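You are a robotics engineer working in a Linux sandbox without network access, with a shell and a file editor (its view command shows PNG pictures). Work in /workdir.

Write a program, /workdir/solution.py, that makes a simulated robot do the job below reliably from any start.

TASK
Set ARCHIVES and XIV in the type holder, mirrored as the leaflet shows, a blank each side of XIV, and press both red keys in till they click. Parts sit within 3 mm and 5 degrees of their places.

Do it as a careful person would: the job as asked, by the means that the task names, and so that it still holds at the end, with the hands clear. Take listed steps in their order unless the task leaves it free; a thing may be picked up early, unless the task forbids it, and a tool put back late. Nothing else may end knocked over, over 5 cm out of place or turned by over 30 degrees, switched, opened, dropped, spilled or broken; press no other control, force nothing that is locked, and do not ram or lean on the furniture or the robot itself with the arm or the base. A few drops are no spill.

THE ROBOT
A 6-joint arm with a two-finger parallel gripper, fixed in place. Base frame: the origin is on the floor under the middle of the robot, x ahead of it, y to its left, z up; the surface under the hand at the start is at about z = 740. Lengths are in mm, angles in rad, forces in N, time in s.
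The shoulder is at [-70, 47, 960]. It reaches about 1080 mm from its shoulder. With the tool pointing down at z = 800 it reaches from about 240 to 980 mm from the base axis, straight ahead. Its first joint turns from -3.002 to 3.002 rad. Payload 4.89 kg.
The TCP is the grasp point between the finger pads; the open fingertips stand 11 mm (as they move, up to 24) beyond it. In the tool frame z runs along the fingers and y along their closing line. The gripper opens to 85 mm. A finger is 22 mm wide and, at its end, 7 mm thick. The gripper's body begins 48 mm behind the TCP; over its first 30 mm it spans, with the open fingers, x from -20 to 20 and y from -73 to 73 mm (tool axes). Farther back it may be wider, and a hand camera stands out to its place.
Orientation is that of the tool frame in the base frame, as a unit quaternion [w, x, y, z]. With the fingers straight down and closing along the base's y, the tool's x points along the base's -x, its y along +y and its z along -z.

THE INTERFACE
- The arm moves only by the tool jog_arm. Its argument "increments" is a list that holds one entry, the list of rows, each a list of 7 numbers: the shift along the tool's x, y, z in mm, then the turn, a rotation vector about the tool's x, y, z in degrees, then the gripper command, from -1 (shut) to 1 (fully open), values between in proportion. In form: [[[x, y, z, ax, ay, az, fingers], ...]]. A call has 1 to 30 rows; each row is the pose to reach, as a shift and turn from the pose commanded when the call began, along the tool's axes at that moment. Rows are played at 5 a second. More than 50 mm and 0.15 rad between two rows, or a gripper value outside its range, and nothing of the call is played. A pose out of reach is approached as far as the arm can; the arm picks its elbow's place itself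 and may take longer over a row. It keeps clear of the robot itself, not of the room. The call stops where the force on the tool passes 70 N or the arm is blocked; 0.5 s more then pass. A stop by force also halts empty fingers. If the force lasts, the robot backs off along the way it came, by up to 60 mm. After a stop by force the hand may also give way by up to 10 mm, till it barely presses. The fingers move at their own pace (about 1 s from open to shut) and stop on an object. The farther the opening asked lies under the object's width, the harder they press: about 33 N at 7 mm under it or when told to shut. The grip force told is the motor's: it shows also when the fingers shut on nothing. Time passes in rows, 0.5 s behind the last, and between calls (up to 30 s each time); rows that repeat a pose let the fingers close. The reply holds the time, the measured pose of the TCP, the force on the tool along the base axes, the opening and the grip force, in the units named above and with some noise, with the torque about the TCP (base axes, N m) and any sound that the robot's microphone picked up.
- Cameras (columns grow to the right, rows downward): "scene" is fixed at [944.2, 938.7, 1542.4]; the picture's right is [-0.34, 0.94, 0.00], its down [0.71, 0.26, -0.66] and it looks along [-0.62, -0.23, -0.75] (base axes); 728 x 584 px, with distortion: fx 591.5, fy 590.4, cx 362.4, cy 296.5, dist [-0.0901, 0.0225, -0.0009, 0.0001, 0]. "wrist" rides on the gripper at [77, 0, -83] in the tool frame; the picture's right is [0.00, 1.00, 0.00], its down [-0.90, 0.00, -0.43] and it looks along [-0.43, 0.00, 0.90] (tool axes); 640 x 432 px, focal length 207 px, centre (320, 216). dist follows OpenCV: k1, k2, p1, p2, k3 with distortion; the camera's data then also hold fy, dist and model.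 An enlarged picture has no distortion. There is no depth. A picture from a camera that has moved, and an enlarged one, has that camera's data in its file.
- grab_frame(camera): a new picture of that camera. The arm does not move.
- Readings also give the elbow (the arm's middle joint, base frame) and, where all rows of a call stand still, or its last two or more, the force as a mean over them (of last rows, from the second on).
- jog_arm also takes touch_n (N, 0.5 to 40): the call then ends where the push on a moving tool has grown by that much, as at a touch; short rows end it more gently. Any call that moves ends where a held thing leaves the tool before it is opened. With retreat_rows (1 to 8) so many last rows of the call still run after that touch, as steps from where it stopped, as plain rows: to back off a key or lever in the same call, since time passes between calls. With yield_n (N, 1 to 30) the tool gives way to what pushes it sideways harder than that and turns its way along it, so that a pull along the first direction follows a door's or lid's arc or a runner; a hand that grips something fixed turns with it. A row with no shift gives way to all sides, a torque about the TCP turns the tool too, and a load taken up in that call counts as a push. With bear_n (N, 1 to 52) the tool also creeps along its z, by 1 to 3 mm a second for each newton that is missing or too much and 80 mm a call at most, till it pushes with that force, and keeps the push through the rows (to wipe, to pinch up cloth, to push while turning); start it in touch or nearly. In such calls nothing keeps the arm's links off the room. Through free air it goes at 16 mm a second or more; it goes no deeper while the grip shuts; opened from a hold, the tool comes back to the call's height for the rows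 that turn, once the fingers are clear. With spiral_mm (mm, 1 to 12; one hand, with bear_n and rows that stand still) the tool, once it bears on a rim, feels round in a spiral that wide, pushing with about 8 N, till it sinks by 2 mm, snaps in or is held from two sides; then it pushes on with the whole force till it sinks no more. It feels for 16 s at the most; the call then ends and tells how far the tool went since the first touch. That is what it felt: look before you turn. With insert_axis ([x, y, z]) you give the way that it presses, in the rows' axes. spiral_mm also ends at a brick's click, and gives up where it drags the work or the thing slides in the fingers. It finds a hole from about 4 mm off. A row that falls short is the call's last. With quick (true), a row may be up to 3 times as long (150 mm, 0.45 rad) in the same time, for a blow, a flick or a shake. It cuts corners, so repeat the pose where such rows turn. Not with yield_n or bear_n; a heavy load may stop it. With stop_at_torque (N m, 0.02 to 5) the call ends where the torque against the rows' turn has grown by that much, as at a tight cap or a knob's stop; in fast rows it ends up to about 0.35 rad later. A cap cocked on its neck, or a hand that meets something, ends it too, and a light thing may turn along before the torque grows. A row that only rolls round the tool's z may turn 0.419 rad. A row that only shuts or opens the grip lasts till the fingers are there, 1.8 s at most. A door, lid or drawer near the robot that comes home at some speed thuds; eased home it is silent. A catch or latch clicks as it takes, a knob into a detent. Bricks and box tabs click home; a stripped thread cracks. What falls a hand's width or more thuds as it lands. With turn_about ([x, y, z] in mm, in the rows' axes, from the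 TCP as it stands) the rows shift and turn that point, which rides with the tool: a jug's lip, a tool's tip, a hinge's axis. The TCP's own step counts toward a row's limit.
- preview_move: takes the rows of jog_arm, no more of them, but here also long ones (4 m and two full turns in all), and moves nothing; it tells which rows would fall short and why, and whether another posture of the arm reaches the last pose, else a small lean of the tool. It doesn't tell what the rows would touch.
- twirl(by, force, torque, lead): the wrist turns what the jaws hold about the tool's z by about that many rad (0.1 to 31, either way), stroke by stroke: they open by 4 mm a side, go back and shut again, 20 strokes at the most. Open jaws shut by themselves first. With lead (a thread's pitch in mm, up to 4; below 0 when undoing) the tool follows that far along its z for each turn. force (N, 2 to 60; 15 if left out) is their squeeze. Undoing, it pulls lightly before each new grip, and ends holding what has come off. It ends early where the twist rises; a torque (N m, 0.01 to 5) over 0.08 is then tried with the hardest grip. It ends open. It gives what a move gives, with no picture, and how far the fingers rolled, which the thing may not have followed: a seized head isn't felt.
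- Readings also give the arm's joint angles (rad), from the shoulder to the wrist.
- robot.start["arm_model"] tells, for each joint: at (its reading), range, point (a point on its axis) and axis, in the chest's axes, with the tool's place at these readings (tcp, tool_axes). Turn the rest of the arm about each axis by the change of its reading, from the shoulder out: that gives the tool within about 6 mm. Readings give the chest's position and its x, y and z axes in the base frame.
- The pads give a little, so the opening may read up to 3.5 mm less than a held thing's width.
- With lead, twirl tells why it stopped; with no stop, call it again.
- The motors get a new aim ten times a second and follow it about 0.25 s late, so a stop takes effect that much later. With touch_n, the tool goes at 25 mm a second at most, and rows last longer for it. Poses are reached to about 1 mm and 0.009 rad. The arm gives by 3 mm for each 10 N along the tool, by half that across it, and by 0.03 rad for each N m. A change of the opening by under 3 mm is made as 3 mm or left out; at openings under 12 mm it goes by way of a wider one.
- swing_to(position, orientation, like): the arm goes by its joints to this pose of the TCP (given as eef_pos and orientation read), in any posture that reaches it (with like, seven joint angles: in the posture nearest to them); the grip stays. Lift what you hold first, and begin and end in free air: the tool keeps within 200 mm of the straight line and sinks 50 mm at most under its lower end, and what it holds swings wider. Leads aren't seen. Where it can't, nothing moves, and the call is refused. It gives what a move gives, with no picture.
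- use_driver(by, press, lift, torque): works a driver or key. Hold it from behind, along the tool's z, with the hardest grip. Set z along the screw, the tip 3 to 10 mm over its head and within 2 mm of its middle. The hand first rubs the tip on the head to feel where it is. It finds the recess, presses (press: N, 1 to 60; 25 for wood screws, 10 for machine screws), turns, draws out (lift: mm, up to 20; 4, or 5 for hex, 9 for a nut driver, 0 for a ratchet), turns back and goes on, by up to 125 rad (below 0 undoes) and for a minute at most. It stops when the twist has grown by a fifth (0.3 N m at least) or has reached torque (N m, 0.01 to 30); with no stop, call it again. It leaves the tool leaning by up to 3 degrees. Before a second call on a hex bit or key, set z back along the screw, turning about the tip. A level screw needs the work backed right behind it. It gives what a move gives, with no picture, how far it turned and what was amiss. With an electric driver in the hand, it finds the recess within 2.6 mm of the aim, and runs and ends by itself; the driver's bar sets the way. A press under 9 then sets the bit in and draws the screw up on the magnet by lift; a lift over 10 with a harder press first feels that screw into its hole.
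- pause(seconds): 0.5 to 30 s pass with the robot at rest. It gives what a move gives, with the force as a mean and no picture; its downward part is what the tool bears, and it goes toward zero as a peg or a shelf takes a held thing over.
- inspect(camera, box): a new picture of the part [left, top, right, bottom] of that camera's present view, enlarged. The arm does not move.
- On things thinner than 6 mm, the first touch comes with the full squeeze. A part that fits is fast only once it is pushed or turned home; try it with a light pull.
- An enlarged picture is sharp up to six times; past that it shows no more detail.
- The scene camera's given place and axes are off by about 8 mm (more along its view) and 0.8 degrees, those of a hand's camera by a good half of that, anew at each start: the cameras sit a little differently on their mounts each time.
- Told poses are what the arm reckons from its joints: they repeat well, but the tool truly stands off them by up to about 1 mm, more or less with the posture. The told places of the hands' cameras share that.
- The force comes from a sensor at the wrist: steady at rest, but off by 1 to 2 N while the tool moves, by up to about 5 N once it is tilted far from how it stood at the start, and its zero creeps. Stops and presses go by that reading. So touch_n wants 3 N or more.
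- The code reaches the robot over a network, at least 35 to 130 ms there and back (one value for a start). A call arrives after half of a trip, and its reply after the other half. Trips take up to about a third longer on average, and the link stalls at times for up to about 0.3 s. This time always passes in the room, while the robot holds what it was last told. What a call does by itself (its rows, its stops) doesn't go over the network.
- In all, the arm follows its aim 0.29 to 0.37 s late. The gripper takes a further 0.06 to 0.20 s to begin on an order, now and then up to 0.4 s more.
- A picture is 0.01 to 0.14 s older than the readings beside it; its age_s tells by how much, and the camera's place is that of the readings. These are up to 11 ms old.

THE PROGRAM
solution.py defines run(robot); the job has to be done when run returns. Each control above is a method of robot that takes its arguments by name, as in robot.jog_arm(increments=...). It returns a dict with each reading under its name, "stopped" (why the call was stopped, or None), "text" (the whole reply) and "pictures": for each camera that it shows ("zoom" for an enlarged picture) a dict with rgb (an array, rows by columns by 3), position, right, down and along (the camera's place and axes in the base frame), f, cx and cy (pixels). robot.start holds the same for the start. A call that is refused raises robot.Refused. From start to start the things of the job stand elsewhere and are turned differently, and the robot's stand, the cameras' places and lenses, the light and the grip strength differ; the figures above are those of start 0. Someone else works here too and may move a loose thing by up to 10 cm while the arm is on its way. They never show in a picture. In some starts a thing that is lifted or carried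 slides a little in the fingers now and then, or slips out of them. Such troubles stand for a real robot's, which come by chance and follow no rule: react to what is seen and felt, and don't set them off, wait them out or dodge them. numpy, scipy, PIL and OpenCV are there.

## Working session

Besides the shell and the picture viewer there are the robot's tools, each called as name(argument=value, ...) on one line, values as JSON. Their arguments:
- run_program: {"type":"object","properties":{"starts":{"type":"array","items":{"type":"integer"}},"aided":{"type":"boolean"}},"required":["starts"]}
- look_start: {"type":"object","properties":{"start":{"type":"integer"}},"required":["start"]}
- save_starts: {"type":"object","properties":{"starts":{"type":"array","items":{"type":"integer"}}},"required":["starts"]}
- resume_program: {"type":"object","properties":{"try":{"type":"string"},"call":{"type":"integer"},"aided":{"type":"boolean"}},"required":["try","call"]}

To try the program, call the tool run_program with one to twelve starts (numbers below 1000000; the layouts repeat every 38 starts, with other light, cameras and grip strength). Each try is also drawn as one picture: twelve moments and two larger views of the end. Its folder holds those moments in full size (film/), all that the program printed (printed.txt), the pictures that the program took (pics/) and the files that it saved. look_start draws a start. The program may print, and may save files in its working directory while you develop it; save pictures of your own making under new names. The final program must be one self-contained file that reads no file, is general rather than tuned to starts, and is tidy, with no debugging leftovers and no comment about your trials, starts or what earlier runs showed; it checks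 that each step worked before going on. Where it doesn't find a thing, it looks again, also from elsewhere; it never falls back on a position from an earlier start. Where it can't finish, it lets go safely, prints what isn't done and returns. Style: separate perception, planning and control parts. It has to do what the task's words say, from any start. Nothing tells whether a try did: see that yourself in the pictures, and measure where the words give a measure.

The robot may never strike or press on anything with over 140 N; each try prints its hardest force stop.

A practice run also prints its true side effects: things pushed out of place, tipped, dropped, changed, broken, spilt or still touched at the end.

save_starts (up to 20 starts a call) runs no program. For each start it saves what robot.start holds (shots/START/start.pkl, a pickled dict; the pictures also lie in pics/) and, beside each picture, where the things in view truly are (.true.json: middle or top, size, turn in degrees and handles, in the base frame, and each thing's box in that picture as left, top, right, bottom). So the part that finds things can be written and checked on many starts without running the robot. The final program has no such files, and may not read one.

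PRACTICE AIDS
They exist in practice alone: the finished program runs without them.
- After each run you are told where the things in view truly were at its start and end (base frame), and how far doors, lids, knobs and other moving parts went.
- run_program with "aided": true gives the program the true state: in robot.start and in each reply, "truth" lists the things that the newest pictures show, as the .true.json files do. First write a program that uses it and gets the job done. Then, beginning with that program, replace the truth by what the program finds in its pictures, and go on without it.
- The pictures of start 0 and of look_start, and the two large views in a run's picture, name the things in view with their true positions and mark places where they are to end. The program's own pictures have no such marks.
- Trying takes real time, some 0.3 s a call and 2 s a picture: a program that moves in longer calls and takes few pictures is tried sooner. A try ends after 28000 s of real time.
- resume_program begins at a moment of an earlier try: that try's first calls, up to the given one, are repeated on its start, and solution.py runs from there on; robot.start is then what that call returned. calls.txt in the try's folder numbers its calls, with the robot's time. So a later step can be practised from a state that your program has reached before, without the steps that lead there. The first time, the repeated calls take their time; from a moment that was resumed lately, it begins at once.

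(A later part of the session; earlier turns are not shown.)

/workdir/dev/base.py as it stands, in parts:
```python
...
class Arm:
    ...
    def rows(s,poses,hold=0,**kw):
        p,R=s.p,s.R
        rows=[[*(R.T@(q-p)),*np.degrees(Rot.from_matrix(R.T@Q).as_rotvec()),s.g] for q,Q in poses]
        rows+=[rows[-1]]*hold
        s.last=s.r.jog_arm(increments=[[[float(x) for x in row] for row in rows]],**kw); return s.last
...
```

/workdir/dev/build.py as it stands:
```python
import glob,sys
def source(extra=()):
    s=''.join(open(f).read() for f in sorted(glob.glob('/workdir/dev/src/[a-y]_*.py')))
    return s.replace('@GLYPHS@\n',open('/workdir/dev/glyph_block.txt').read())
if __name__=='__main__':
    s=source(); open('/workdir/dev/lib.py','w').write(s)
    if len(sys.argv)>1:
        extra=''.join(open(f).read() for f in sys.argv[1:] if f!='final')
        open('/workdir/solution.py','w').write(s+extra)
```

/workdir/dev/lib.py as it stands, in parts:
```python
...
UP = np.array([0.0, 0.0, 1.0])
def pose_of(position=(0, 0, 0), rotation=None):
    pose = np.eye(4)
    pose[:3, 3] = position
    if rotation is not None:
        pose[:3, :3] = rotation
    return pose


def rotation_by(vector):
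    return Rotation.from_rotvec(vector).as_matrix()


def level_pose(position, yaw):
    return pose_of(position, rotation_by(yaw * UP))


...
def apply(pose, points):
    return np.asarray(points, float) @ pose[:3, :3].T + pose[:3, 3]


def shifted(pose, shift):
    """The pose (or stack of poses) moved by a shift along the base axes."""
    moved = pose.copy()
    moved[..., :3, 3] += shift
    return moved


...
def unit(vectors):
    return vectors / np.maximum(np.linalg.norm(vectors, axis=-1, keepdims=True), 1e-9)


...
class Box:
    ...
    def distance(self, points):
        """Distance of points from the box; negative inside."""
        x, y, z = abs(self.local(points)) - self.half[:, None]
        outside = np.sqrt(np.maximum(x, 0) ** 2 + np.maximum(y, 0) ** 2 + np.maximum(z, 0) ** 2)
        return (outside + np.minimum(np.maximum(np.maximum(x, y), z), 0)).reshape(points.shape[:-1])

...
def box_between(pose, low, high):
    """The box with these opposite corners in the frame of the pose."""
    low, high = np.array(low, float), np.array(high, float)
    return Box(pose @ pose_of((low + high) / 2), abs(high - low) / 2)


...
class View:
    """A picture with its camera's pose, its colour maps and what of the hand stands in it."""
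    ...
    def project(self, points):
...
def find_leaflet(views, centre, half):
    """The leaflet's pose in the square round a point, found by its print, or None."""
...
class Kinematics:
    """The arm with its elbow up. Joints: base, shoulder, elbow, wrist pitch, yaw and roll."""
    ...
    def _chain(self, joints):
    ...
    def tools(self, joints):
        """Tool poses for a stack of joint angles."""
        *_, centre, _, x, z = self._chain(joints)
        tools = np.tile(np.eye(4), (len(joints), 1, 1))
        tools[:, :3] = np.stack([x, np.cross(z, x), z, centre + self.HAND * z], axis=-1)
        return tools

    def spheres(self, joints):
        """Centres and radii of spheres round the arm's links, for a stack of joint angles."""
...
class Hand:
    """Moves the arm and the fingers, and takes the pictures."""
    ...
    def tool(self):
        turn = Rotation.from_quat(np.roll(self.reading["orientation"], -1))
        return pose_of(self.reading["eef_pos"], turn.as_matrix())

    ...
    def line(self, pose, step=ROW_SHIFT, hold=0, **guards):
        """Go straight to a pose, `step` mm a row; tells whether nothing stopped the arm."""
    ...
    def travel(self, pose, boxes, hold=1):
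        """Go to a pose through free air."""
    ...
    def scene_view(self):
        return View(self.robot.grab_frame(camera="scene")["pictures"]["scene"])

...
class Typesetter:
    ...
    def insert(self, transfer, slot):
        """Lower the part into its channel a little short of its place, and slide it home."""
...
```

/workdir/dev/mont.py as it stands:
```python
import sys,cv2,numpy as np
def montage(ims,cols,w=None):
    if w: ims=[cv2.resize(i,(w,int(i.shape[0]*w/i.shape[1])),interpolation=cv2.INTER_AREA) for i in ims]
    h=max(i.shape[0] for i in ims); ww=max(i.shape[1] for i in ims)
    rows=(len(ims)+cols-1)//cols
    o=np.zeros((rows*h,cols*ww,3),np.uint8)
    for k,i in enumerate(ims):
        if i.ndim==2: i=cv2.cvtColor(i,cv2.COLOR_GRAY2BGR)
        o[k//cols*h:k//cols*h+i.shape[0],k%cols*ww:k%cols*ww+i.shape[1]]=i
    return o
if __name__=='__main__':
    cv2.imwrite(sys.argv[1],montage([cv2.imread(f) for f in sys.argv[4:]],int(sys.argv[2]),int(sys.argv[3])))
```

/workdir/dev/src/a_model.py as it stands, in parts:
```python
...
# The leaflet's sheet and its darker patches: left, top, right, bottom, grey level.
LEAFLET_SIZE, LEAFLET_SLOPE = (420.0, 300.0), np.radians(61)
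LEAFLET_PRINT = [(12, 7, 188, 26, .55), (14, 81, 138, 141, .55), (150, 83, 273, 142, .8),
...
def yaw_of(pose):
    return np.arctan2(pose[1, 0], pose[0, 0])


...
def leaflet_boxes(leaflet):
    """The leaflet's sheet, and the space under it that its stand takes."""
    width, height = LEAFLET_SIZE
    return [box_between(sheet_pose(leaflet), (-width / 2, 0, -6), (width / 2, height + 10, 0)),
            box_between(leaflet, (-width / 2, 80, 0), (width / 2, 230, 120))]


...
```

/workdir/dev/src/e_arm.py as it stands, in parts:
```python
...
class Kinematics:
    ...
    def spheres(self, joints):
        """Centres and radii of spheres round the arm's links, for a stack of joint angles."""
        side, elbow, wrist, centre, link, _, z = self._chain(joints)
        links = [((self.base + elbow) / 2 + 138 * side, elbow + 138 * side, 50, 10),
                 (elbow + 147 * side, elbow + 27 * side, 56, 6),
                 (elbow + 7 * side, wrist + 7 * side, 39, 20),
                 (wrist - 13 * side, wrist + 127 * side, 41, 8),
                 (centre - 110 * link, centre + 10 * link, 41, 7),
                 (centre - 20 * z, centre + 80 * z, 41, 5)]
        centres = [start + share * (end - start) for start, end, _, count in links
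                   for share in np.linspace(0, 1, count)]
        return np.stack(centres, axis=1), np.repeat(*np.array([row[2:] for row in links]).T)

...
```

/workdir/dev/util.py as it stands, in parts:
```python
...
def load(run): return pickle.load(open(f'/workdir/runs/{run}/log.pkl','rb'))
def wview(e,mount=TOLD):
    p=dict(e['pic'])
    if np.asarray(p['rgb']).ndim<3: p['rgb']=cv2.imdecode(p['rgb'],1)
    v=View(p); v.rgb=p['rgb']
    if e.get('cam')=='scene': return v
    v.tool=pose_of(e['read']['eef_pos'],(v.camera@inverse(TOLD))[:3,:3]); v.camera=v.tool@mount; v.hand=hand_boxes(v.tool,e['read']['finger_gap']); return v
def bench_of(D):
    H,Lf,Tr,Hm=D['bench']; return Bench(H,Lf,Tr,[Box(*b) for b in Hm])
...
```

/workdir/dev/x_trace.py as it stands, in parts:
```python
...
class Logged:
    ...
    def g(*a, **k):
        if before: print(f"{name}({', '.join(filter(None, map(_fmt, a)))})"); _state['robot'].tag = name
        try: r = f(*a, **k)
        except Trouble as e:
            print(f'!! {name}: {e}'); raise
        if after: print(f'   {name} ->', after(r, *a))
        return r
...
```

View /workdir/dev/m.png

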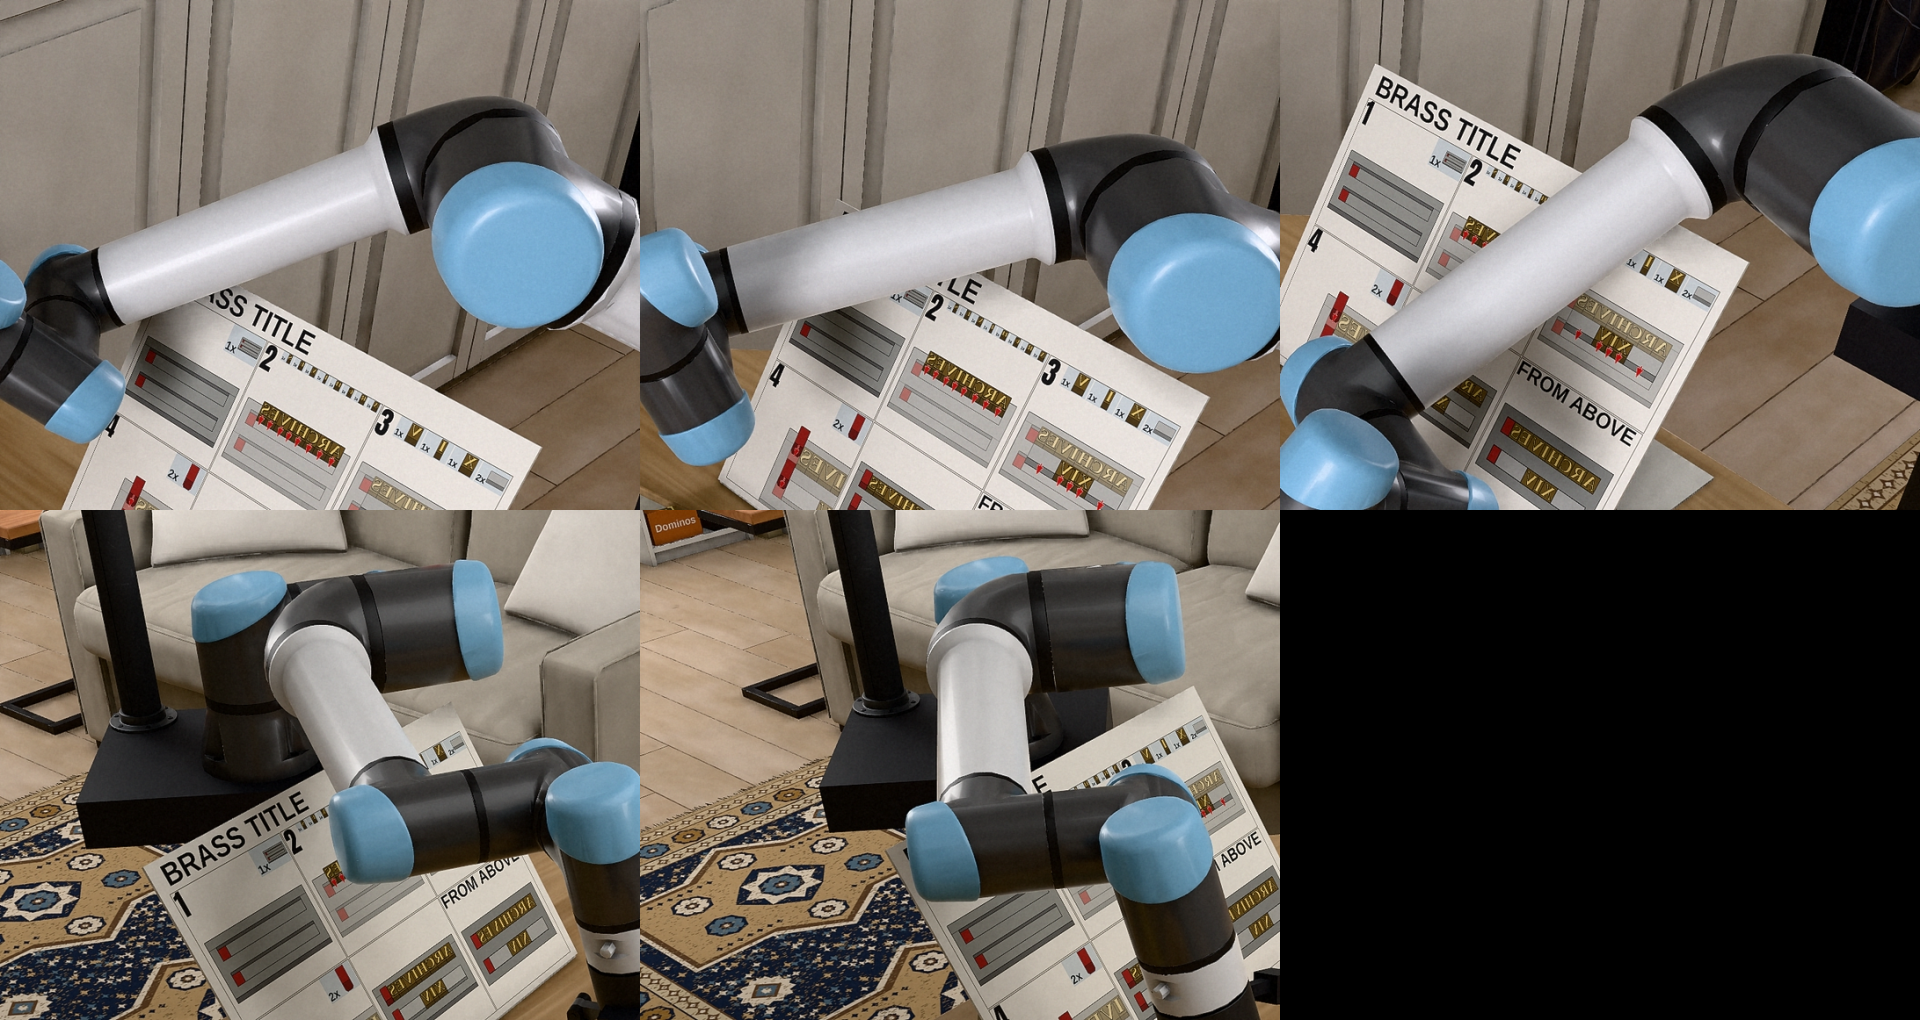

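```bash
cd /workdir/runs && python3 - <<'E'
import cv2,numpy as np,glob,sys
sys.path.insert(0,'/workdir/dev'); from mont import montage
out=[]
for r in ('015_start4','015_start22'):
    F=sorted(glob.glob(r+'/pics/*scene.png')); a=cv2.imread(F[0],0)
    for f in F[1:]:
        b=cv2.imread(f,0); out.append(np.dstack([a,b,b]))
cv2.imwrite('/workdir/dev/m.png',montage(out,3,660))
E
```

```text
(no output)
```

View /workdir/dev/m.png

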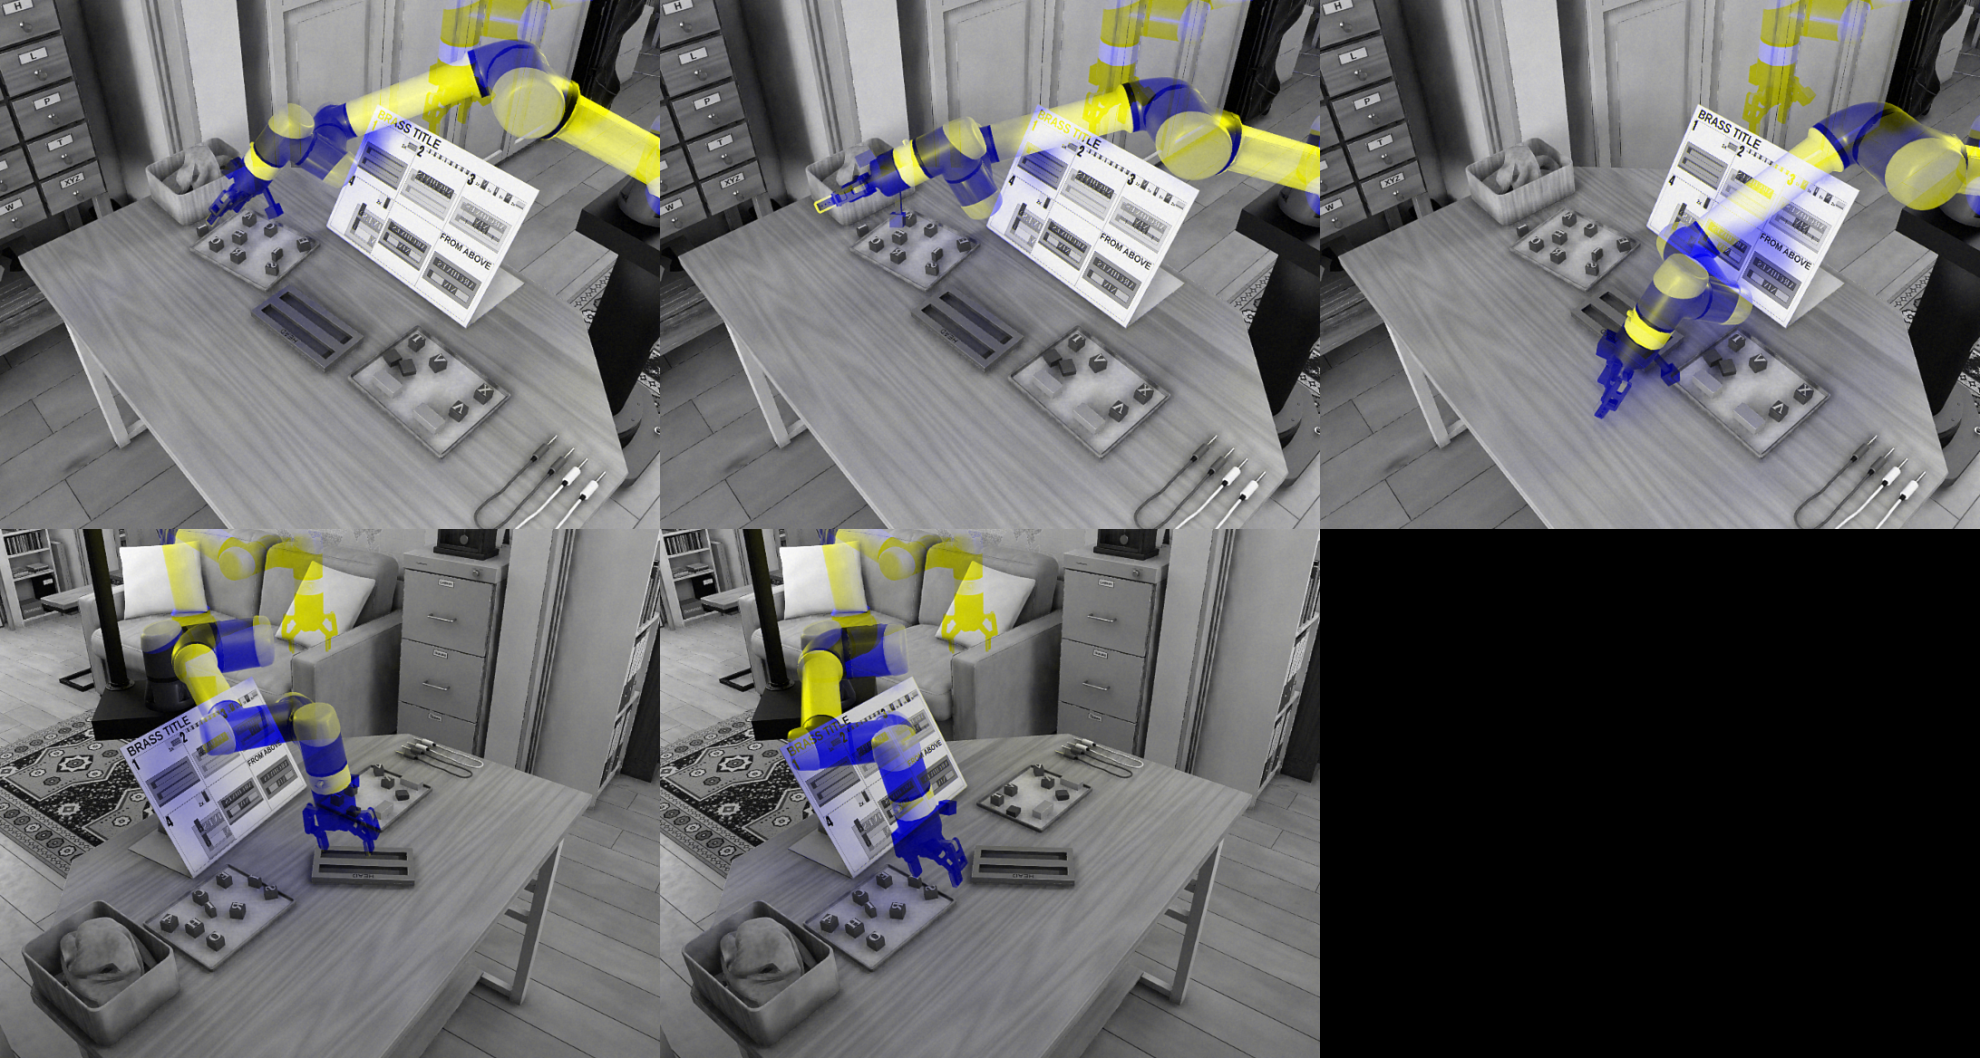

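```bash
cd /workdir && cat > dev/x_leaf3.py <<'E'

def run(robot):
    hand = Hand(robot); arm = hand.arm; out = []
    down = np.array([0, 1, 0, 1, 0, 0.])
    four = any('holder' in t['name'] and t['centre'][0] < 500 for t in robot.start['truth'])
    x, y, yaw = (343.38, 568.15, 179.61) if four else (670.27, 234.87, 140.59)
    S = level_pose((x, y, 740), np.radians(yaw)) @ pose_of(rotation=rotation_by([np.radians(60.1), 0, 0]))
    sheet = box_between(S, (-210.5, 5, -4), (210.5, 306.5, 0))
    def gap(q, big):
        c, r = arm.spheres(q[None]); d = (sheet.distance(c[0]) - r).min() - (5 if big else 0)
        if big:
            side, elbow, wrist = [a[0] for a in arm._chain(q[None])[:3]]
            pts = np.array([elbow + 160 * side, elbow + 100 * side, elbow + 30 * side, wrist + 0.05 * (elbow - wrist)])
            d = min(d, (sheet.distance(pts) - (100, 100, 95, 105)).min())
        return d
    hand.line(shifted(hand.tool, 150 * UP))
    turns = (0.66, 0.76, 0.86, 1.0, 1.15, 1.3) if four else (-0.12, -0.02, 0.1, 0.25, 0.42, 0.56)
    for turn in turns:
        for bend in (0.4, 0.62, 0.85, 1.05):
            q = np.array([turn, 0.7, bend, 0.7 + bend + 0.9, 1.57, 0.5])
            while gap(q, True) > 0 and q[1] < 1.45: q += 0.002 * down
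            if q[1] >= 1.45 or arm.tools(q[None])[0, 2, 3] < 870: continue
            hand.travel(arm.tools((q - 0.12 * down)[None])[0], [])
            hand.line(arm.tools(q[None])[0], step=12, hold=1); rows = []
            for i in range(40):
                text = [l for l in hand.reading['text'].splitlines() if 'leant' in l]
                rows.append((hand.joints, hand.reading['elbow'], text))
                if text or hand.reading['stopped'] or gap(q, False) < -4 or hand.tool[2, 3] < 840: break
                q = q + 0.005 * down; hand.line(arm.tools(q[None])[0], hold=1)
            hand.line(arm.tools((q - 0.2 * down)[None])[0], step=25)
            out.append((turn, bend, rows)); hand.scene_view()
            print(turn, bend, i, 'gap %.0f' % gap(hand.joints * 0 + rows[-1][0], False), ' '.join(text)[4:].replace(' leant on something, up to', ''))
    import pickle; pickle.dump(out, open('probe.pkl', 'wb'))
E
python3 dev/build.py dev/x_leaf3.py
```

```text
(no output)
```

run_program(starts=[4,22], aided=true)

```text
start 4: the program ran to its end; ended at 364 s after 277 calls; force stops 0; side effects: none; picture: runs/016_start4/film.png
truly, at the start (base frame, mm): type holder middle [343.0, 801.0, 749.0], turned 4.0 degrees; letter a type middle [680.0, 689.0, 757.0], turned -168.0 degrees; letter r type middle [594.0, 784.0, 757.0], turned -168.0 degrees; letter c type middle [617.0, 676.0, 757.0], turned -168.0 degrees; letter h type middle [643.0, 744.0, 757.0], turned -75.0 degrees; letter i type middle [724.0, 790.0, 752.0], turned -2.0 degrees; letter v type middle [10.0, 736.0, 757.0], turned 4.0 degrees; letter e type middle [528.0, 653.0, 757.0], turned 162.0 degrees; letter s type middle [511.0, 754.0, 757.0], turned 119.0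 degrees; blank spacer middle [135.0, 785.0, 755.0], turned 180.0 degrees; letter x type middle [4.0, 675.0, 757.0], turned 180.0 degrees; letter i type middle [542.0, 716.0, 757.0], turned -168.0 degrees; letter v type middle [105.0, 683.0, 757.0], turned 165.0 degrees; blank spacer middle [35.0, 785.0, 755.0], turned 180.0 degrees; red locking key middle [137.0, 731.0, 753.0], turned 161.0 degrees; red locking key middle [173.0, 734.0, 753.0], turned -21.0 degrees
truly, at the end (base frame, mm): type holder middle [343.0, 801.0, 749.0], turned 4.0 degrees; letter a type middle [680.0, 689.0, 757.0], turned -168.0 degrees; letter r type middle [594.0, 784.0, 757.0], turned -168.0 degrees; letter c type middle [617.0, 676.0, 757.0], turned -168.0 degrees; letter h type middle [643.0, 744.0, 757.0], turned -75.0 degrees; letter i type middle [724.0, 790.0, 752.0], turned -2.0 degrees; letter v type middle [10.0, 736.0, 757.0], turned 4.0 degrees; blank spacer middle [135.0, 785.0, 755.0], turned 180.0 degrees; letter x type middle [4.0, 675.0, 757.0], turned 180.0 degrees; letter v type middle [105.0, 683.0, 757.0], turned 165.0 degrees; blank spacer middle [35.0, 785.0, 755.0], turned 180.0 degrees; red locking key middle [137.0, 731.0, 753.0], turned 161.0 degrees; red locking key middle [173.0, 734.0, 753.0], turned -21.0 degrees; cherry type tray middle [85.0, 730.0, 745.0], turned 180.0 degrees; letter t type middle [166.0, 675.0, 757.0], turned 180.0 degrees
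0.66 0.4 11 gap 4 upper arm 7 N
0.66 0.62 3 gap -3 forearm 9 N
0.66 0.85 19 gap -3 forearm 4 N
0.66 1.05 18 gap 12 forearm 5 N
0.76 0.4 9 gap 19 upper arm 11 N
0.76 0.62 3 gap -3 forearm 9 N
0.76 0.85 18 gap 4 forearm 5 N
0.76 1.05 18 gap 19 forearm 7 N
0.86 0.4 8 gap 28 upper arm 10 N
0.86 0.62 8 gap -3 upper arm 10 N
0.86 0.85 7 gap -5 forearm 12 N
0.86 1.05 22 gap -4 
1.0 0.4 7 gap 29 upper arm 17 N
1.0 0.62 6 gap 18 upper arm 7 N
1.15 0.4 10 gap 23 upper arm 15 N
1.15 0.62 9 gap 23 upper arm 8 N
1.3 0.4 16 gap 6 forearm 7 N
1.3 0.62 12 gap 13 forearm 9 N

start 22: the program ran to its end; ended at 410 s after 331 calls; force stops 0; side effects: none; picture: runs/016_start22/film.png
truly, at the start (base frame, mm): type holder middle [840.0, 453.0, 749.0], turned -100.0 degrees; letter a type middle [972.0, 65.0, 757.0], turned 60.0 degrees; letter r type middle [953.0, 192.0, 757.0], turned 164.0 degrees; letter c type middle [905.0, 120.0, 757.0], turned 135.0 degrees; letter h type middle [990.0, 113.0, 757.0], turned 135.0 degrees; letter i type middle [872.0, 227.0, 757.0], turned -30.0 degrees; letter v type middle [556.0, 469.0, 757.0], turned 135.0 degrees; letter e type middle [859.0, 166.0, 757.0], turned 135.0 degrees; letter s type middle [909.0, 257.0, 757.0], turned -172.0 degrees; blank spacer middle [651.0, 530.0, 755.0], turned 135.0 degrees; letter x type middle [535.0, 565.0, 757.0], turned -44.0 degrees; letter i type middle [944.0, 141.0, 757.0], turned -59.0 degrees; letter v type middle [473.0, 554.0, 757.0], turned 92.0 degrees; blank spacer middle [540.0, 624.0, 755.0], turned 45.0 degrees; red locking key middle [643.0, 462.0, 753.0], turned 152.0 degrees; red locking key middle [591.0, 590.0, 753.0], turned 104.0 degrees
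truly, at the end (base frame, mm): type holder middle [840.0, 453.0, 749.0], turned -100.0 degrees; letter a type middle [972.0, 65.0, 757.0], turned 60.0 degrees; letter r type middle [953.0, 192.0, 757.0], turned 164.0 degrees; letter c type middle [905.0, 120.0, 757.0], turned 135.0 degrees; letter h type middle [990.0, 113.0, 757.0], turned 135.0 degrees; letter i type middle [872.0, 227.0, 757.0], turned -30.0 degrees; letter v type middle [556.0, 469.0, 757.0], turned 135.0 degrees; letter e type middle [859.0, 166.0, 757.0], turned 135.0 degrees; letter s type middle [909.0, 257.0, 757.0], turned -172.0 degrees; blank spacer middle [651.0, 530.0, 755.0], turned 135.0 degrees; letter x type middle [535.0, 565.0, 757.0], turned -44.0 degrees; letter i type middle [944.0, 141.0, 757.0], turned -59.0 degrees; letter v type middle [473.0, 554.0, 757.0], turned 92.0 degrees; blank spacer middle [540.0, 624.0, 755.0], turned 45.0 degrees; red locking key middle [643.0, 462.0, 753.0], turned 152.0 degrees; red locking key middle [591.0, 590.0, 753.0], turned 104.0 degrees
-0.12 0.4 16 gap 16 upper arm 7 N
-0.12 0.62 13 gap 21 
-0.12 0.85 31 gap 12 forearm 19 N
-0.12 1.05 16 gap -4 
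-0.02 0.4 11 gap -2 upper arm 5 N
-0.02 0.62 12 gap 9 forearm 12 N
-0.02 0.85 16 gap 17 forearm 6 N
-0.02 1.05 14 gap 15 forearm 5 N
0.1 0.4 9 gap 23 upper arm 11 N
0.1 0.62 3 gap -3 forearm 6 N
0.1 0.85 19 gap -3 forearm 7 N
0.1 1.05 19 gap 20 forearm 5 N
0.25 0.4 7 gap 29 upper arm 6 N
0.25 0.62 8 gap 7 upper arm 9 N
0.25 1.05 12 gap -2 forearm 6 N
0.42 0.4 13 gap 17 upper arm 11 N
0.42 0.62 10 gap 15 forearm 13 N
0.56 0.4 14 gap 9 forearm 4 N
0.56 0.62 10 gap 18 forearm 10 N
```

```bash
cd /workdir/dev && cat > t_probe.py <<'E'
from util import *
import glob, matplotlib
E
python3 -c "import matplotlib" 2>&1 | tail -1
cat > t_probe.py <<'E'
from util import *
import glob
arm=Kinematics([60,0,960]); out=[]
for r,L in (('016_start4',(343.38,568.15,179.61)),('016_start22',(670.27,234.87,140.59))):
    F=sorted(glob.glob(f'../runs/{r}/pics/*scene.png')); J=json.load(open(F[0][:-3]+'json'))
    S=level_pose((*L[:2],740),np.radians(L[2]))@pose_of(rotation=rotation_by([np.radians(60.1),0,0]))
    p=pickle.load(open(f'../shots/{int(r.split("start")[1])}/start.pkl','rb'))['pictures']['scene']; v=View(p)
    c=v.project(apply(S,[(0,60,0),(-150,70,0),(150,70,0)])).astype(int); a=cv2.imread(F[0],0).astype(np.float32); s=''
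    for f in F[1:]:
        b=cv2.imread(f,0).astype(np.float32); x,y=c[0]
        sh,_=cv2.phaseCorrelate(a[y-25:y+25,x-50:x+50],b[y-25:y+25,x-50:x+50]); s+=' %.1f'%np.hypot(*sh)
    print(r,s)
    for (turn,bend,rows) in pickle.load(open(f'../runs/{r}/probe.pkl','rb')):
        q,el,text=rows[-1]; side,elbow,wrist,centre,link,x,z=[t[0] for t in arm._chain(q[None])]
        pts=np.stack(np.meshgrid(np.linspace(-210.5,210.5,211),np.linspace(100,306.5,60),[0]),-1).reshape(-1,3); P=apply(S,pts)
        de=P-elbow; sd=de@side; rad=np.linalg.norm(de-sd[:,None]*side,axis=1)
        dw=P-wrist; u=unit(wrist-elbow); n=np.cross(u,side); n*=np.sign(n[2])
        c,rr=arm.spheres(q[None]); g=(box_between(S,(-210.5,5,-4),(210.5,306.5,0)).distance(c[0])-rr)
        f=lambda C: np.linalg.norm(P-C,axis=1).min()
        k=np.linalg.norm(dw,axis=1).argmin()
        print(turn,bend,'%-10s'%(' '.join(text).split(' leant')[0][4:]),'gap %3.0f k%2d'%(g.min(),g.argmin()),'| elbow@side',*['%d:%3.0f'%(s_,f(elbow+s_*side)) for s_ in (0,40,80,120,140,160,180)],'| wrist',*['%3.0f'%f(wrist+s_*side-a_*u) for s_,a_ in ((0,0),(0,30),(-20,30),(130,0))],'near(%.0f,%.0f,%.0f)'%(dw[k]@u,dw[k]@side,dw[k]@n))
        out.append((P,q,text))
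pickle.dump(out,open('probe_all.pkl','wb'))
E
python3 t_probe.py
```

```text
ModuleNotFoundError: No module named 'matplotlib'
016_start4  0.1 0.3 1.0 1.2 1.2 1.2 1.3 1.3 1.2 1.2 1.6 1.6 1.6 1.3 1.3 1.2 1.2 1.2
0.66 0.4 upper arm  gap   4 k28 | elbow@side 0:179 40:150 80:123 120: 98 140: 87 160: 78 180: 72 | wrist 157 130 136 172 near(-143,36,-55)
0.66 0.62 forearm    gap  -3 k29 | elbow@side 0:198 40:172 80:148 120:127 140:118 160:111 180:105 | wrist 130 105 112 145 near(-111,39,-57)
0.66 0.85 forearm    gap  -3 k30 | elbow@side 0:230 40:206 80:185 120:166 140:159 160:152 180:147 | wrist 100  76  85 122 near(-79,36,-50)
0.66 1.05 forearm    gap  12 k33 | elbow@side 0:280 40:259 80:239 120:223 140:216 160:210 180:204 | wrist  69  55  67 116 near(-43,25,-48)
0.76 0.4 upper arm  gap  19 k26 | elbow@side 0:155 40:131 80:109 120: 91 140: 84 160: 79 180: 77 | wrist 161 136 132 218 near(-135,-28,-83)
0.76 0.62 forearm    gap  -3 k27 | elbow@side 0:169 40:146 80:126 120:109 140:103 160: 99 180: 96 | wrist 121  98  96 179 near(-91,-12,-78)
0.76 0.85 forearm    gap   4 k29 | elbow@side 0:206 40:186 80:168 120:154 140:148 160:144 180:141 | wrist  91  73  69 160 near(-60,-17,-67)
0.76 1.05 forearm    gap  20 k32 | elbow@side 0:260 40:242 80:226 120:212 140:207 160:202 180:198 | wrist  71  60  50 150 near(-33,-31,-55)
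0.86 0.4 upper arm  gap  29 k10 | elbow@side 0:137 40:118 80:101 120: 89 140: 85 160: 84 180: 84 | wrist 190 170 160 261 near(-131,-86,-106)
0.86 0.62 upper arm  gap  -3 k24 | elbow@side 0:137 40:118 80:101 120: 89 140: 85 160: 84 180: 84 | wrist 135 120 109 207 near(-73,-65,-93)
0.86 0.85 forearm    gap  -5 k25 | elbow@side 0:164 40:146 80:132 120:121 140:117 160:115 180:114 | wrist 100  89  77 173 near(-38,-56,-73)
0.86 1.05            gap  -4 k27 | elbow@side 0:200 40:184 80:170 120:160 140:156 160:154 180:152 | wrist  75  66  55 148 near(-22,-42,-58)
1.0 0.4 upper arm  gap  30 k10 | elbow@side 0:114 40:101 80: 91 120: 86 140: 85 160: 86 180: 88 | wrist 248 228 218 308 near(-172,-115,-138)
1.0 0.62 upper arm  gap  18 k22 | elbow@side 0:117 40:104 80: 94 120: 89 140: 88 160: 88 180: 90 | wrist 192 176 166 253 near(-106,-91,-132)
1.15 0.4 upper arm  gap  23 k12 | elbow@side 0: 91 40: 84 80: 80 120: 80 140: 86 160: 96 180:109 | wrist 290 268 261 336 near(-214,-100,-168)
1.15 0.62 upper arm  gap  23 k20 | elbow@side 0: 94 40: 87 80: 83 120: 83 140: 88 160: 98 180:110 | wrist 234 216 209 280 near(-140,-83,-169)
1.3 0.4 forearm    gap   6 k14 | elbow@side 0: 64 40: 61 80: 72 120: 99 140:115 160:133 180:151 | wrist 308 285 281 337 near(-232,-70,-190)
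1.3 0.62 forearm    gap  13 k14 | elbow@side 0: 71 40: 69 80: 79 120:104 140:120 160:136 180:154 | wrist 257 238 233 287 near(-170,-61,-182)
016_start22  0.7 0.7 0.3 0.3 0.2 0.3 0.3 0.4 0.3 1.0 1.1 1.1 1.2 1.2 1.2 1.4 1.2 1.2 1.2
-0.12 0.4 upper arm  gap  16 k29 | elbow@side 0:197 40:165 80:132 120:101 140: 86 160: 72 180: 59 | wrist 143 118 131 120 near(-118,77,-22)
-0.12 0.62            gap  21 k44 | elbow@side 0:201 40:168 80:136 120:106 140: 91 160: 78 180: 66 | wrist 132 114 131  70 near(-85,101,-7)
-0.12 0.85 forearm    gap  12 k42 | elbow@side 0:238 40:210 80:183 120:159 140:149 160:139 180:131 | wrist 103  86 103  60 near(-65,80,-8)
-0.12 1.05            gap  -4 k40 | elbow@side 0:296 40:271 80:249 120:229 140:220 160:212 180:205 | wrist  74  71  90  73 near(-20,64,-31)
-0.02 0.4 upper arm  gap  -2 k29 | elbow@side 0:176 40:148 80:121 120: 97 140: 86 160: 77 180: 71 | wrist 123  96  98 167 near(-111,6,-53)
-0.02 0.62 forearm    gap   9 k31 | elbow@side 0:208 40:183 80:160 120:140 140:132 160:125 180:120 | wrist 101  76  78 155 near(-84,1,-55)
-0.02 0.85 forearm    gap  17 k33 | elbow@side 0:250 40:228 80:207 120:190 140:183 160:176 180:172 | wrist  73  58  61 142 near(-48,-1,-55)
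-0.02 1.05 forearm    gap  15 k36 | elbow@side 0:291 40:270 80:251 120:234 140:228 160:221 180:216 | wrist  55  61  63 129 near(-3,-4,-55)
0.1 0.4 upper arm  gap  23 k25 | elbow@side 0:151 40:128 80:107 120: 91 140: 85 160: 81 180: 79 | wrist 152 133 122 229 near(-104,-70,-86)
0.1 0.62 forearm    gap  -3 k26 | elbow@side 0:161 40:139 80:119 120:104 140: 98 160: 95 180: 93 | wrist 108  93  82 187 near(-58,-53,-74)
0.1 0.85 forearm    gap  -3 k28 | elbow@side 0:193 40:174 80:156 120:143 140:138 160:134 180:132 | wrist  80  69  57 160 near(-30,-49,-56)
0.1 1.05 forearm    gap  20 k31 | elbow@side 0:249 40:231 80:216 120:203 140:198 160:194 180:191 | wrist  76  67  54 156 near(-24,-46,-56)
0.25 0.4 upper arm  gap  29 k10 | elbow@side 0:124 40:108 80: 95 120: 87 140: 85 160: 85 180: 88 | wrist 220 201 190 287 near(-144,-114,-122)
0.25 0.62 upper arm  gap   7 k22 | elbow@side 0:122 40:106 80: 94 120: 85 140: 84 160: 84 180: 87 | wrist 165 150 139 232 near(-86,-84,-113)
0.25 1.05 forearm    gap  -2 k25 | elbow@side 0:173 40:160 80:149 120:141 140:139 160:138 180:140 | wrist  89  81  70 156 near(-27,-46,-72)
0.42 0.4 upper arm  gap  17 k13 | elbow@side 0: 87 40: 78 80: 72 120: 80 140: 91 160:104 180:119 | wrist 270 249 241 320 near(-191,-105,-160)
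0.42 0.62 forearm    gap  15 k20 | elbow@side 0: 92 40: 84 80: 78 120: 85 140: 95 160:108 180:123 | wrist 218 201 193 268 near(-126,-84,-157)
0.56 0.4 forearm    gap   9 k15 | elbow@side 0: 68 40: 67 80: 85 120:114 140:131 160:149 180:167 | wrist 299 276 271 334 near(-222,-83,-182)
0.56 0.62 forearm    gap  18 k15 | elbow@side 0: 76 40: 75 80: 92 120:120 140:136 160:153 180:171 | wrist 249 231 225 286 near(-156,-69,-182)
```

```bash
cd /workdir/dev && python3 - <<'E'
import re
p='src/a_model.py'; s=open(p).read()
s=s.replace("np.radians(61)","np.radians(60)")
s=s.replace("(width / 2, height + 10, 0)),","(width / 2, height + 7, 0)),")
open(p,'w').write(s)
p='src/e_arm.py'; s=open(p).read()
old=s[s.index("        links = [((self.base + elbow) / 2"):s.index("        centres = [start + share")]
new='''        neck = wrist + 0.19 * (elbow - wrist)
        links = [((self.base + elbow) / 2 + 138 * side, elbow + 138 * side, 50, 8),
                 (elbow + 138 * side, elbow + 138 * side, 86, 1),
                 (elbow + 7 * side, elbow + 90 * side, 72, 3),
                 (elbow + 7 * side, neck + 7 * side, 39, 16),
                 (neck - 28 * side, wrist - 28 * side, 63, 3),
                 (neck + 10 * side, wrist + 10 * side, 57, 3),
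                 (wrist + 60 * side, wrist + 100 * side, 42, 3),
                 (wrist + self.SIDESTEP * side, centre, 58, 4),
                 (centre, centre + 80 * z, 41, 4)]
'''
s=s.replace(old,new); open(p,'w').write(s)
E
python3 build.py && cat > t_probe2.py <<'E'
from util import *
arm=Kinematics([60,0,960]); r=[]
for P,q,text in pickle.load(open('probe_all.pkl','rb')):
    c,rr=arm.spheres(q[None]); r.append('%.0f%s'%((np.linalg.norm(P[:,None]-c[0],axis=2)-rr).min(),'' if text else '(free)'))
print(r)
for run in ('014_start4','014_start22'):
    D=load(run); b=bench_of(D); V=[wview(e,D['mount']) for e in D['log'][1:4]]; L=find_leaflet(V,b.leaflet[:3,3],20); print(L[:2,3],np.degrees(yaw_of(L)))
print((343.38,568.15,179.61),(670.27,234.87,140.59))
E
python3 t_probe2.py; (python3 t_plan.py 0 1 2 3 4 5 6 7 8 9 10 > /tmp/a.txt & python3 t_plan.py 12 13 14 15 16 17 18 20 21 22 23 24 > /tmp/b.txt; wait); cat /tmp/a.txt /tmp/b.txt
```

```text
['2', '-3', '-17', '-7', '-1', '-2', '-25', '-17', '-0', '-2', '-6', '-25(free)', '-1', '2', '-1', '2', '-10', '-3', '2', '7(free)', '2', '-5(free)', '-2', '-8', '-1', '-3', '-1', '-7', '-27', '-17', '-1', '-2', '-10', '0', '6', '-5', '4']
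[346.43 567.93] 179.25864692448326
[672.68 233.91] 140.4807911733366
(343.38, 568.15, 179.61) (670.27, 234.87, 140.59)
Still running in the background as job /tmp/bash_jobs.1000/f7e46d603bb1 (pid 4129).
```

```bash
cd /workdir/dev && cat > t_probe3.py <<'E'
from util import *
arm=Kinematics([60,0,960]); data=[]
A=pickle.load(open('probe_all.pkl','rb'))
def sheet(L):
    S=level_pose((*L[:2],740),np.radians(L[2]))@pose_of(rotation=rotation_by([np.radians(60.1),0,0])); return apply(S,np.stack(np.meshgrid(np.linspace(-210.5,210.5,211),np.linspace(100,306.5,60),[0]),-1).reshape(-1,3))
A.append((sheet((352.03,569.77,181.36)),np.array([0.785,1.055,0.873,2.536,1.576,.506]),['forearm']))
A.append((sheet((343.38,568.15,179.61)),np.array([0.7845,1.1253,0.87,2.6,1.576,.506]),['forearm']))
for P,q,text in A:
    side,elbow,wrist,centre,link,x,z=[t[0] for t in arm._chain(q[None])]; u=unit(wrist-elbow); n=np.cross(u,side); n*=np.sign(n[2])
    C=(P-wrist)@np.array([u,side,n]).T; tube=(np.sqrt(np.maximum(C[:,0],0)**2+(C[:,1]-7)**2+C[:,2]**2)-38)[C[:,0]>-392].min()
    C=C[(C[:,0]>-220)&(np.linalg.norm(C,axis=1)<230)]
    if len(C) and np.linalg.norm(C,axis=1).min()<140: data.append((C,tube,'forearm' in ' '.join(text) and tube>3.5 and np.linalg.norm(P-wrist-130*side,axis=1).min()>65))
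def dist(p,C):
    a0,a1,s0,s1,n,r=p; c=np.array([(a0+a1)/2,(s0+s1)/2,0]); h=np.array([(a1-a0)/2,(s1-s0)/2,n])-r; d=abs(C-c)-h
    return (np.linalg.norm(np.maximum(d,0),axis=1)+np.minimum(d.max(1),0)-r).min()
def loss(p): return sum((max(-d-2,0)**2+(max(d-1,0)**2 if must else 0)) for C,t,must in data for d in [dist(p,C)])
r=optimize.differential_evolution(loss,[(-130,-40),(20,60),(-90,-20),(20,70),(45,70),(0,45)],seed=0,maxiter=40,popsize=10)
print(r.x,r.fun); print([(round(dist(r.x,C)),round(t),int(m)) for C,t,m in data])
E
sleep 200; cat /tmp/a.txt /tmp/b.txt; python3 t_probe3.py
```

```text
0 78s A (SKEW -25>-25) (0>0); R (10>10 r9); C (-20>-20) (0>0); H (SKEW 16>16) (0>0); I; V; E (20>20) (0>0); S (0>0 r10); blank; X; I (0>0 r10); V; blank; key (-35>55) (0>0); key (0>0) (-35>55) (0>0)
1 67s A; R; C; H; I; V; E; S (-10>-10); blank; X; I; V; blank; key (0>0) (-35>55) (10>10); key (0>0) (-35>55) (0>0)
2 31s A; R; C; H; I; V (10>10); E (10>10); S (10>10)T; blank; X; I; V; blank (10>10); key (20>20); key (-35>55) (10>10)
3 56s A; R (-20>-20) (0>0); C; H (-20>-20) (0>0); I; V; E; S; blank; X; I; V; blank; key (-35>55) (10>10); key (0>0) (-35>55) (10>10)
4 80s A (10>10 r9) (10>10); R (-20>-20) (10>10); C (0>0 r8); H (45>45) (10>10); I; V; E (35>35); S; blank; X; I FAIL; V; blank; key (-35>55) (0>0); key (0>0) (-35>55) (0>0)
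5 41s A (10>10); R (-10>-10); C (-10>-10) (0>0); H (SKEW -16>-16) (0>0); I; V; E (-20>-20 r5); S (-10>-10); blank; X; I (0>0 r10); V; blank; key (-35>55) (-10>-10); key (-35>55) (-10>-10)
6 55s A (10>10 r11); R (10>10); C (10>10); H (-20>-20 r3) (0>0); I; V; E (-20>-20) (0>0); S; blank; X; I; V (10>10 r6); blank; key (-35>55) (0>0); key (0>0) (-35>55) (0>0)
7 57s A; R (10>10 r10); C (10>10); H (10>10); I; V; E (10>10); S; blank; X (0>0) (0>0); I (10>10); V; blank; key (-35>55) (0>0); key (0>0) (-35>55) (0>0)
8 54s A (SKEW -16>-16 r8) (0>0); R (10>10); C (-10>-10) (0>0); H (0>0 r4); I; V; E (-20>-20) (0>0); S; blank; X; I (10>10 r12); V (20>20); blank; key; key (0>0) (-35>55) (0>0)
9 69s A (10>10); R; C (20>20); H (10>10); I; V; E (10>10); S; blank; X; I (10>10); V; blank; key (-35>55) (0>0); key (0>0) (-35>55) (0>0)
10 71s A (28>28) (0>0); R (10>10); C; H (10>10) (0>0); I (10>10); V; E; S (10>10); blank; X (10>10); I (35>35) (0>0); V (-10>-10) (10>10); blank; key (-35>55) (0>0); key (0>0) (-35>55) (0>0)
12 101s A; R; C; H; I; V; E (10>10); S; blank; X; I; V; blank; key (0>0) (-35>55) (0>0); key (0>0) (-35>55) (0>0)
13 45s A (10>10); R; C (-10>-10) (0>0); H; I; V; E (10>10); S; blank; X; I; V; blank; key (-35>55) (0>0); key (-35>55) (0>0)
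14 38s A (-20>-20 r11) (0>0); R; C (-20>-20) (0>0); H (-10>-10) (0>0); I; V; E (-10>-10) (0>0); S; blank; X; I (10>10); V; blank; key; key (-35>55) (0>0)
15 88s A (10>10); R; C; H (SKEW -24>-24) (0>0); I (0>0 r5); V; E (20>20); S (0>0 r10); blank; X; I (-10>-10) (0>0); V; blank; key (0>0) (-35>55) (10>10); key (0>0) (-35>55) (0>0)
16 64s A; R; C (-10>-10); H; I; V; E; S; blank; X; I (20>20); V; blank; key (-35>55) (0>0); key (0>0) (-35>55) (0>0)
17 49s A (10>10); R (10>10); C (-10>-10) (0>0); H; I; V (10>10); E (-10>-10) (10>10); S (-10>-10 r5) (10>10); blank; X; I (10>10); V (-10>-10) (0>0); blank; key (-35>55) (20>20); key (-35>55) (0>0)
18 39s A; R; C (10>10); H; I (28>28); V; E; S; blank; X; I (0>0) (-35>55) (0>0); V; blank; key (-10>-10); key (-35>55) (-10>-10)
20 77s A (10>10); R; C (-10>-10) (0>0); H (10>10); I; V; E (10>10 r7); S; blank; X; I (20>20) (0>0); V; blank; key (-35>55) (0>0); key (-10>-10) (-35>55) (0>0)
21 73s A (10>10); R; C; H; I; V; E (10>10 r11); S; blank; X; I (10>10 r11); V; blank; key (-35>55) (0>0); key (0>0) (-35>55) (0>0)
22 68s A (10>10 r10)T; R (SKEW -8>-8 r12) (0>0); C (SKEW -24>-24) (10>10); H (SKEW 32>32) (10>10); I (10>10) (20>20); V (20>20); E (20>20) (35>35); S (0>0) (35>35 r10)T; blank; X; I (SKEW 32>32) (0>0); V; blank (10>10); key FAIL; key (-35>55 r11) (20>20)
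23 42s A; R; C; H; I; V; E; S; blank; X; I; V; blank; key (-35>55) (0>0); key (-35>55) (0>0)
24 38s A; R; C (10>10); H; I; V; E (10>10); S; blank; X; I; V; blank; key (-35>55) (0>0); key (-35>55) (0>0)
[-90.27  37.65 -29.2   25.63  54.29   0.  ] 103.35610085903983
[(24, -3, 0), (2, -3, 0), (-1, 13, 1), (15, -2, 0), (-5, 5, 1), (-4, 21, 1), (38, -2, 0), (10, -4, 0), (-5, -3, 0), (58, 39, 0), (40, 23, 0), (38, 27, 0), (18, -1, 0), (-3, 10, 1), (1, 18, 1), (1, 18, 1), (13, -2, 0), (-4, -2, 0), (-4, 21, 1), (4, -1, 0), (10, 35, 1), (-2, 3, 0)]
```

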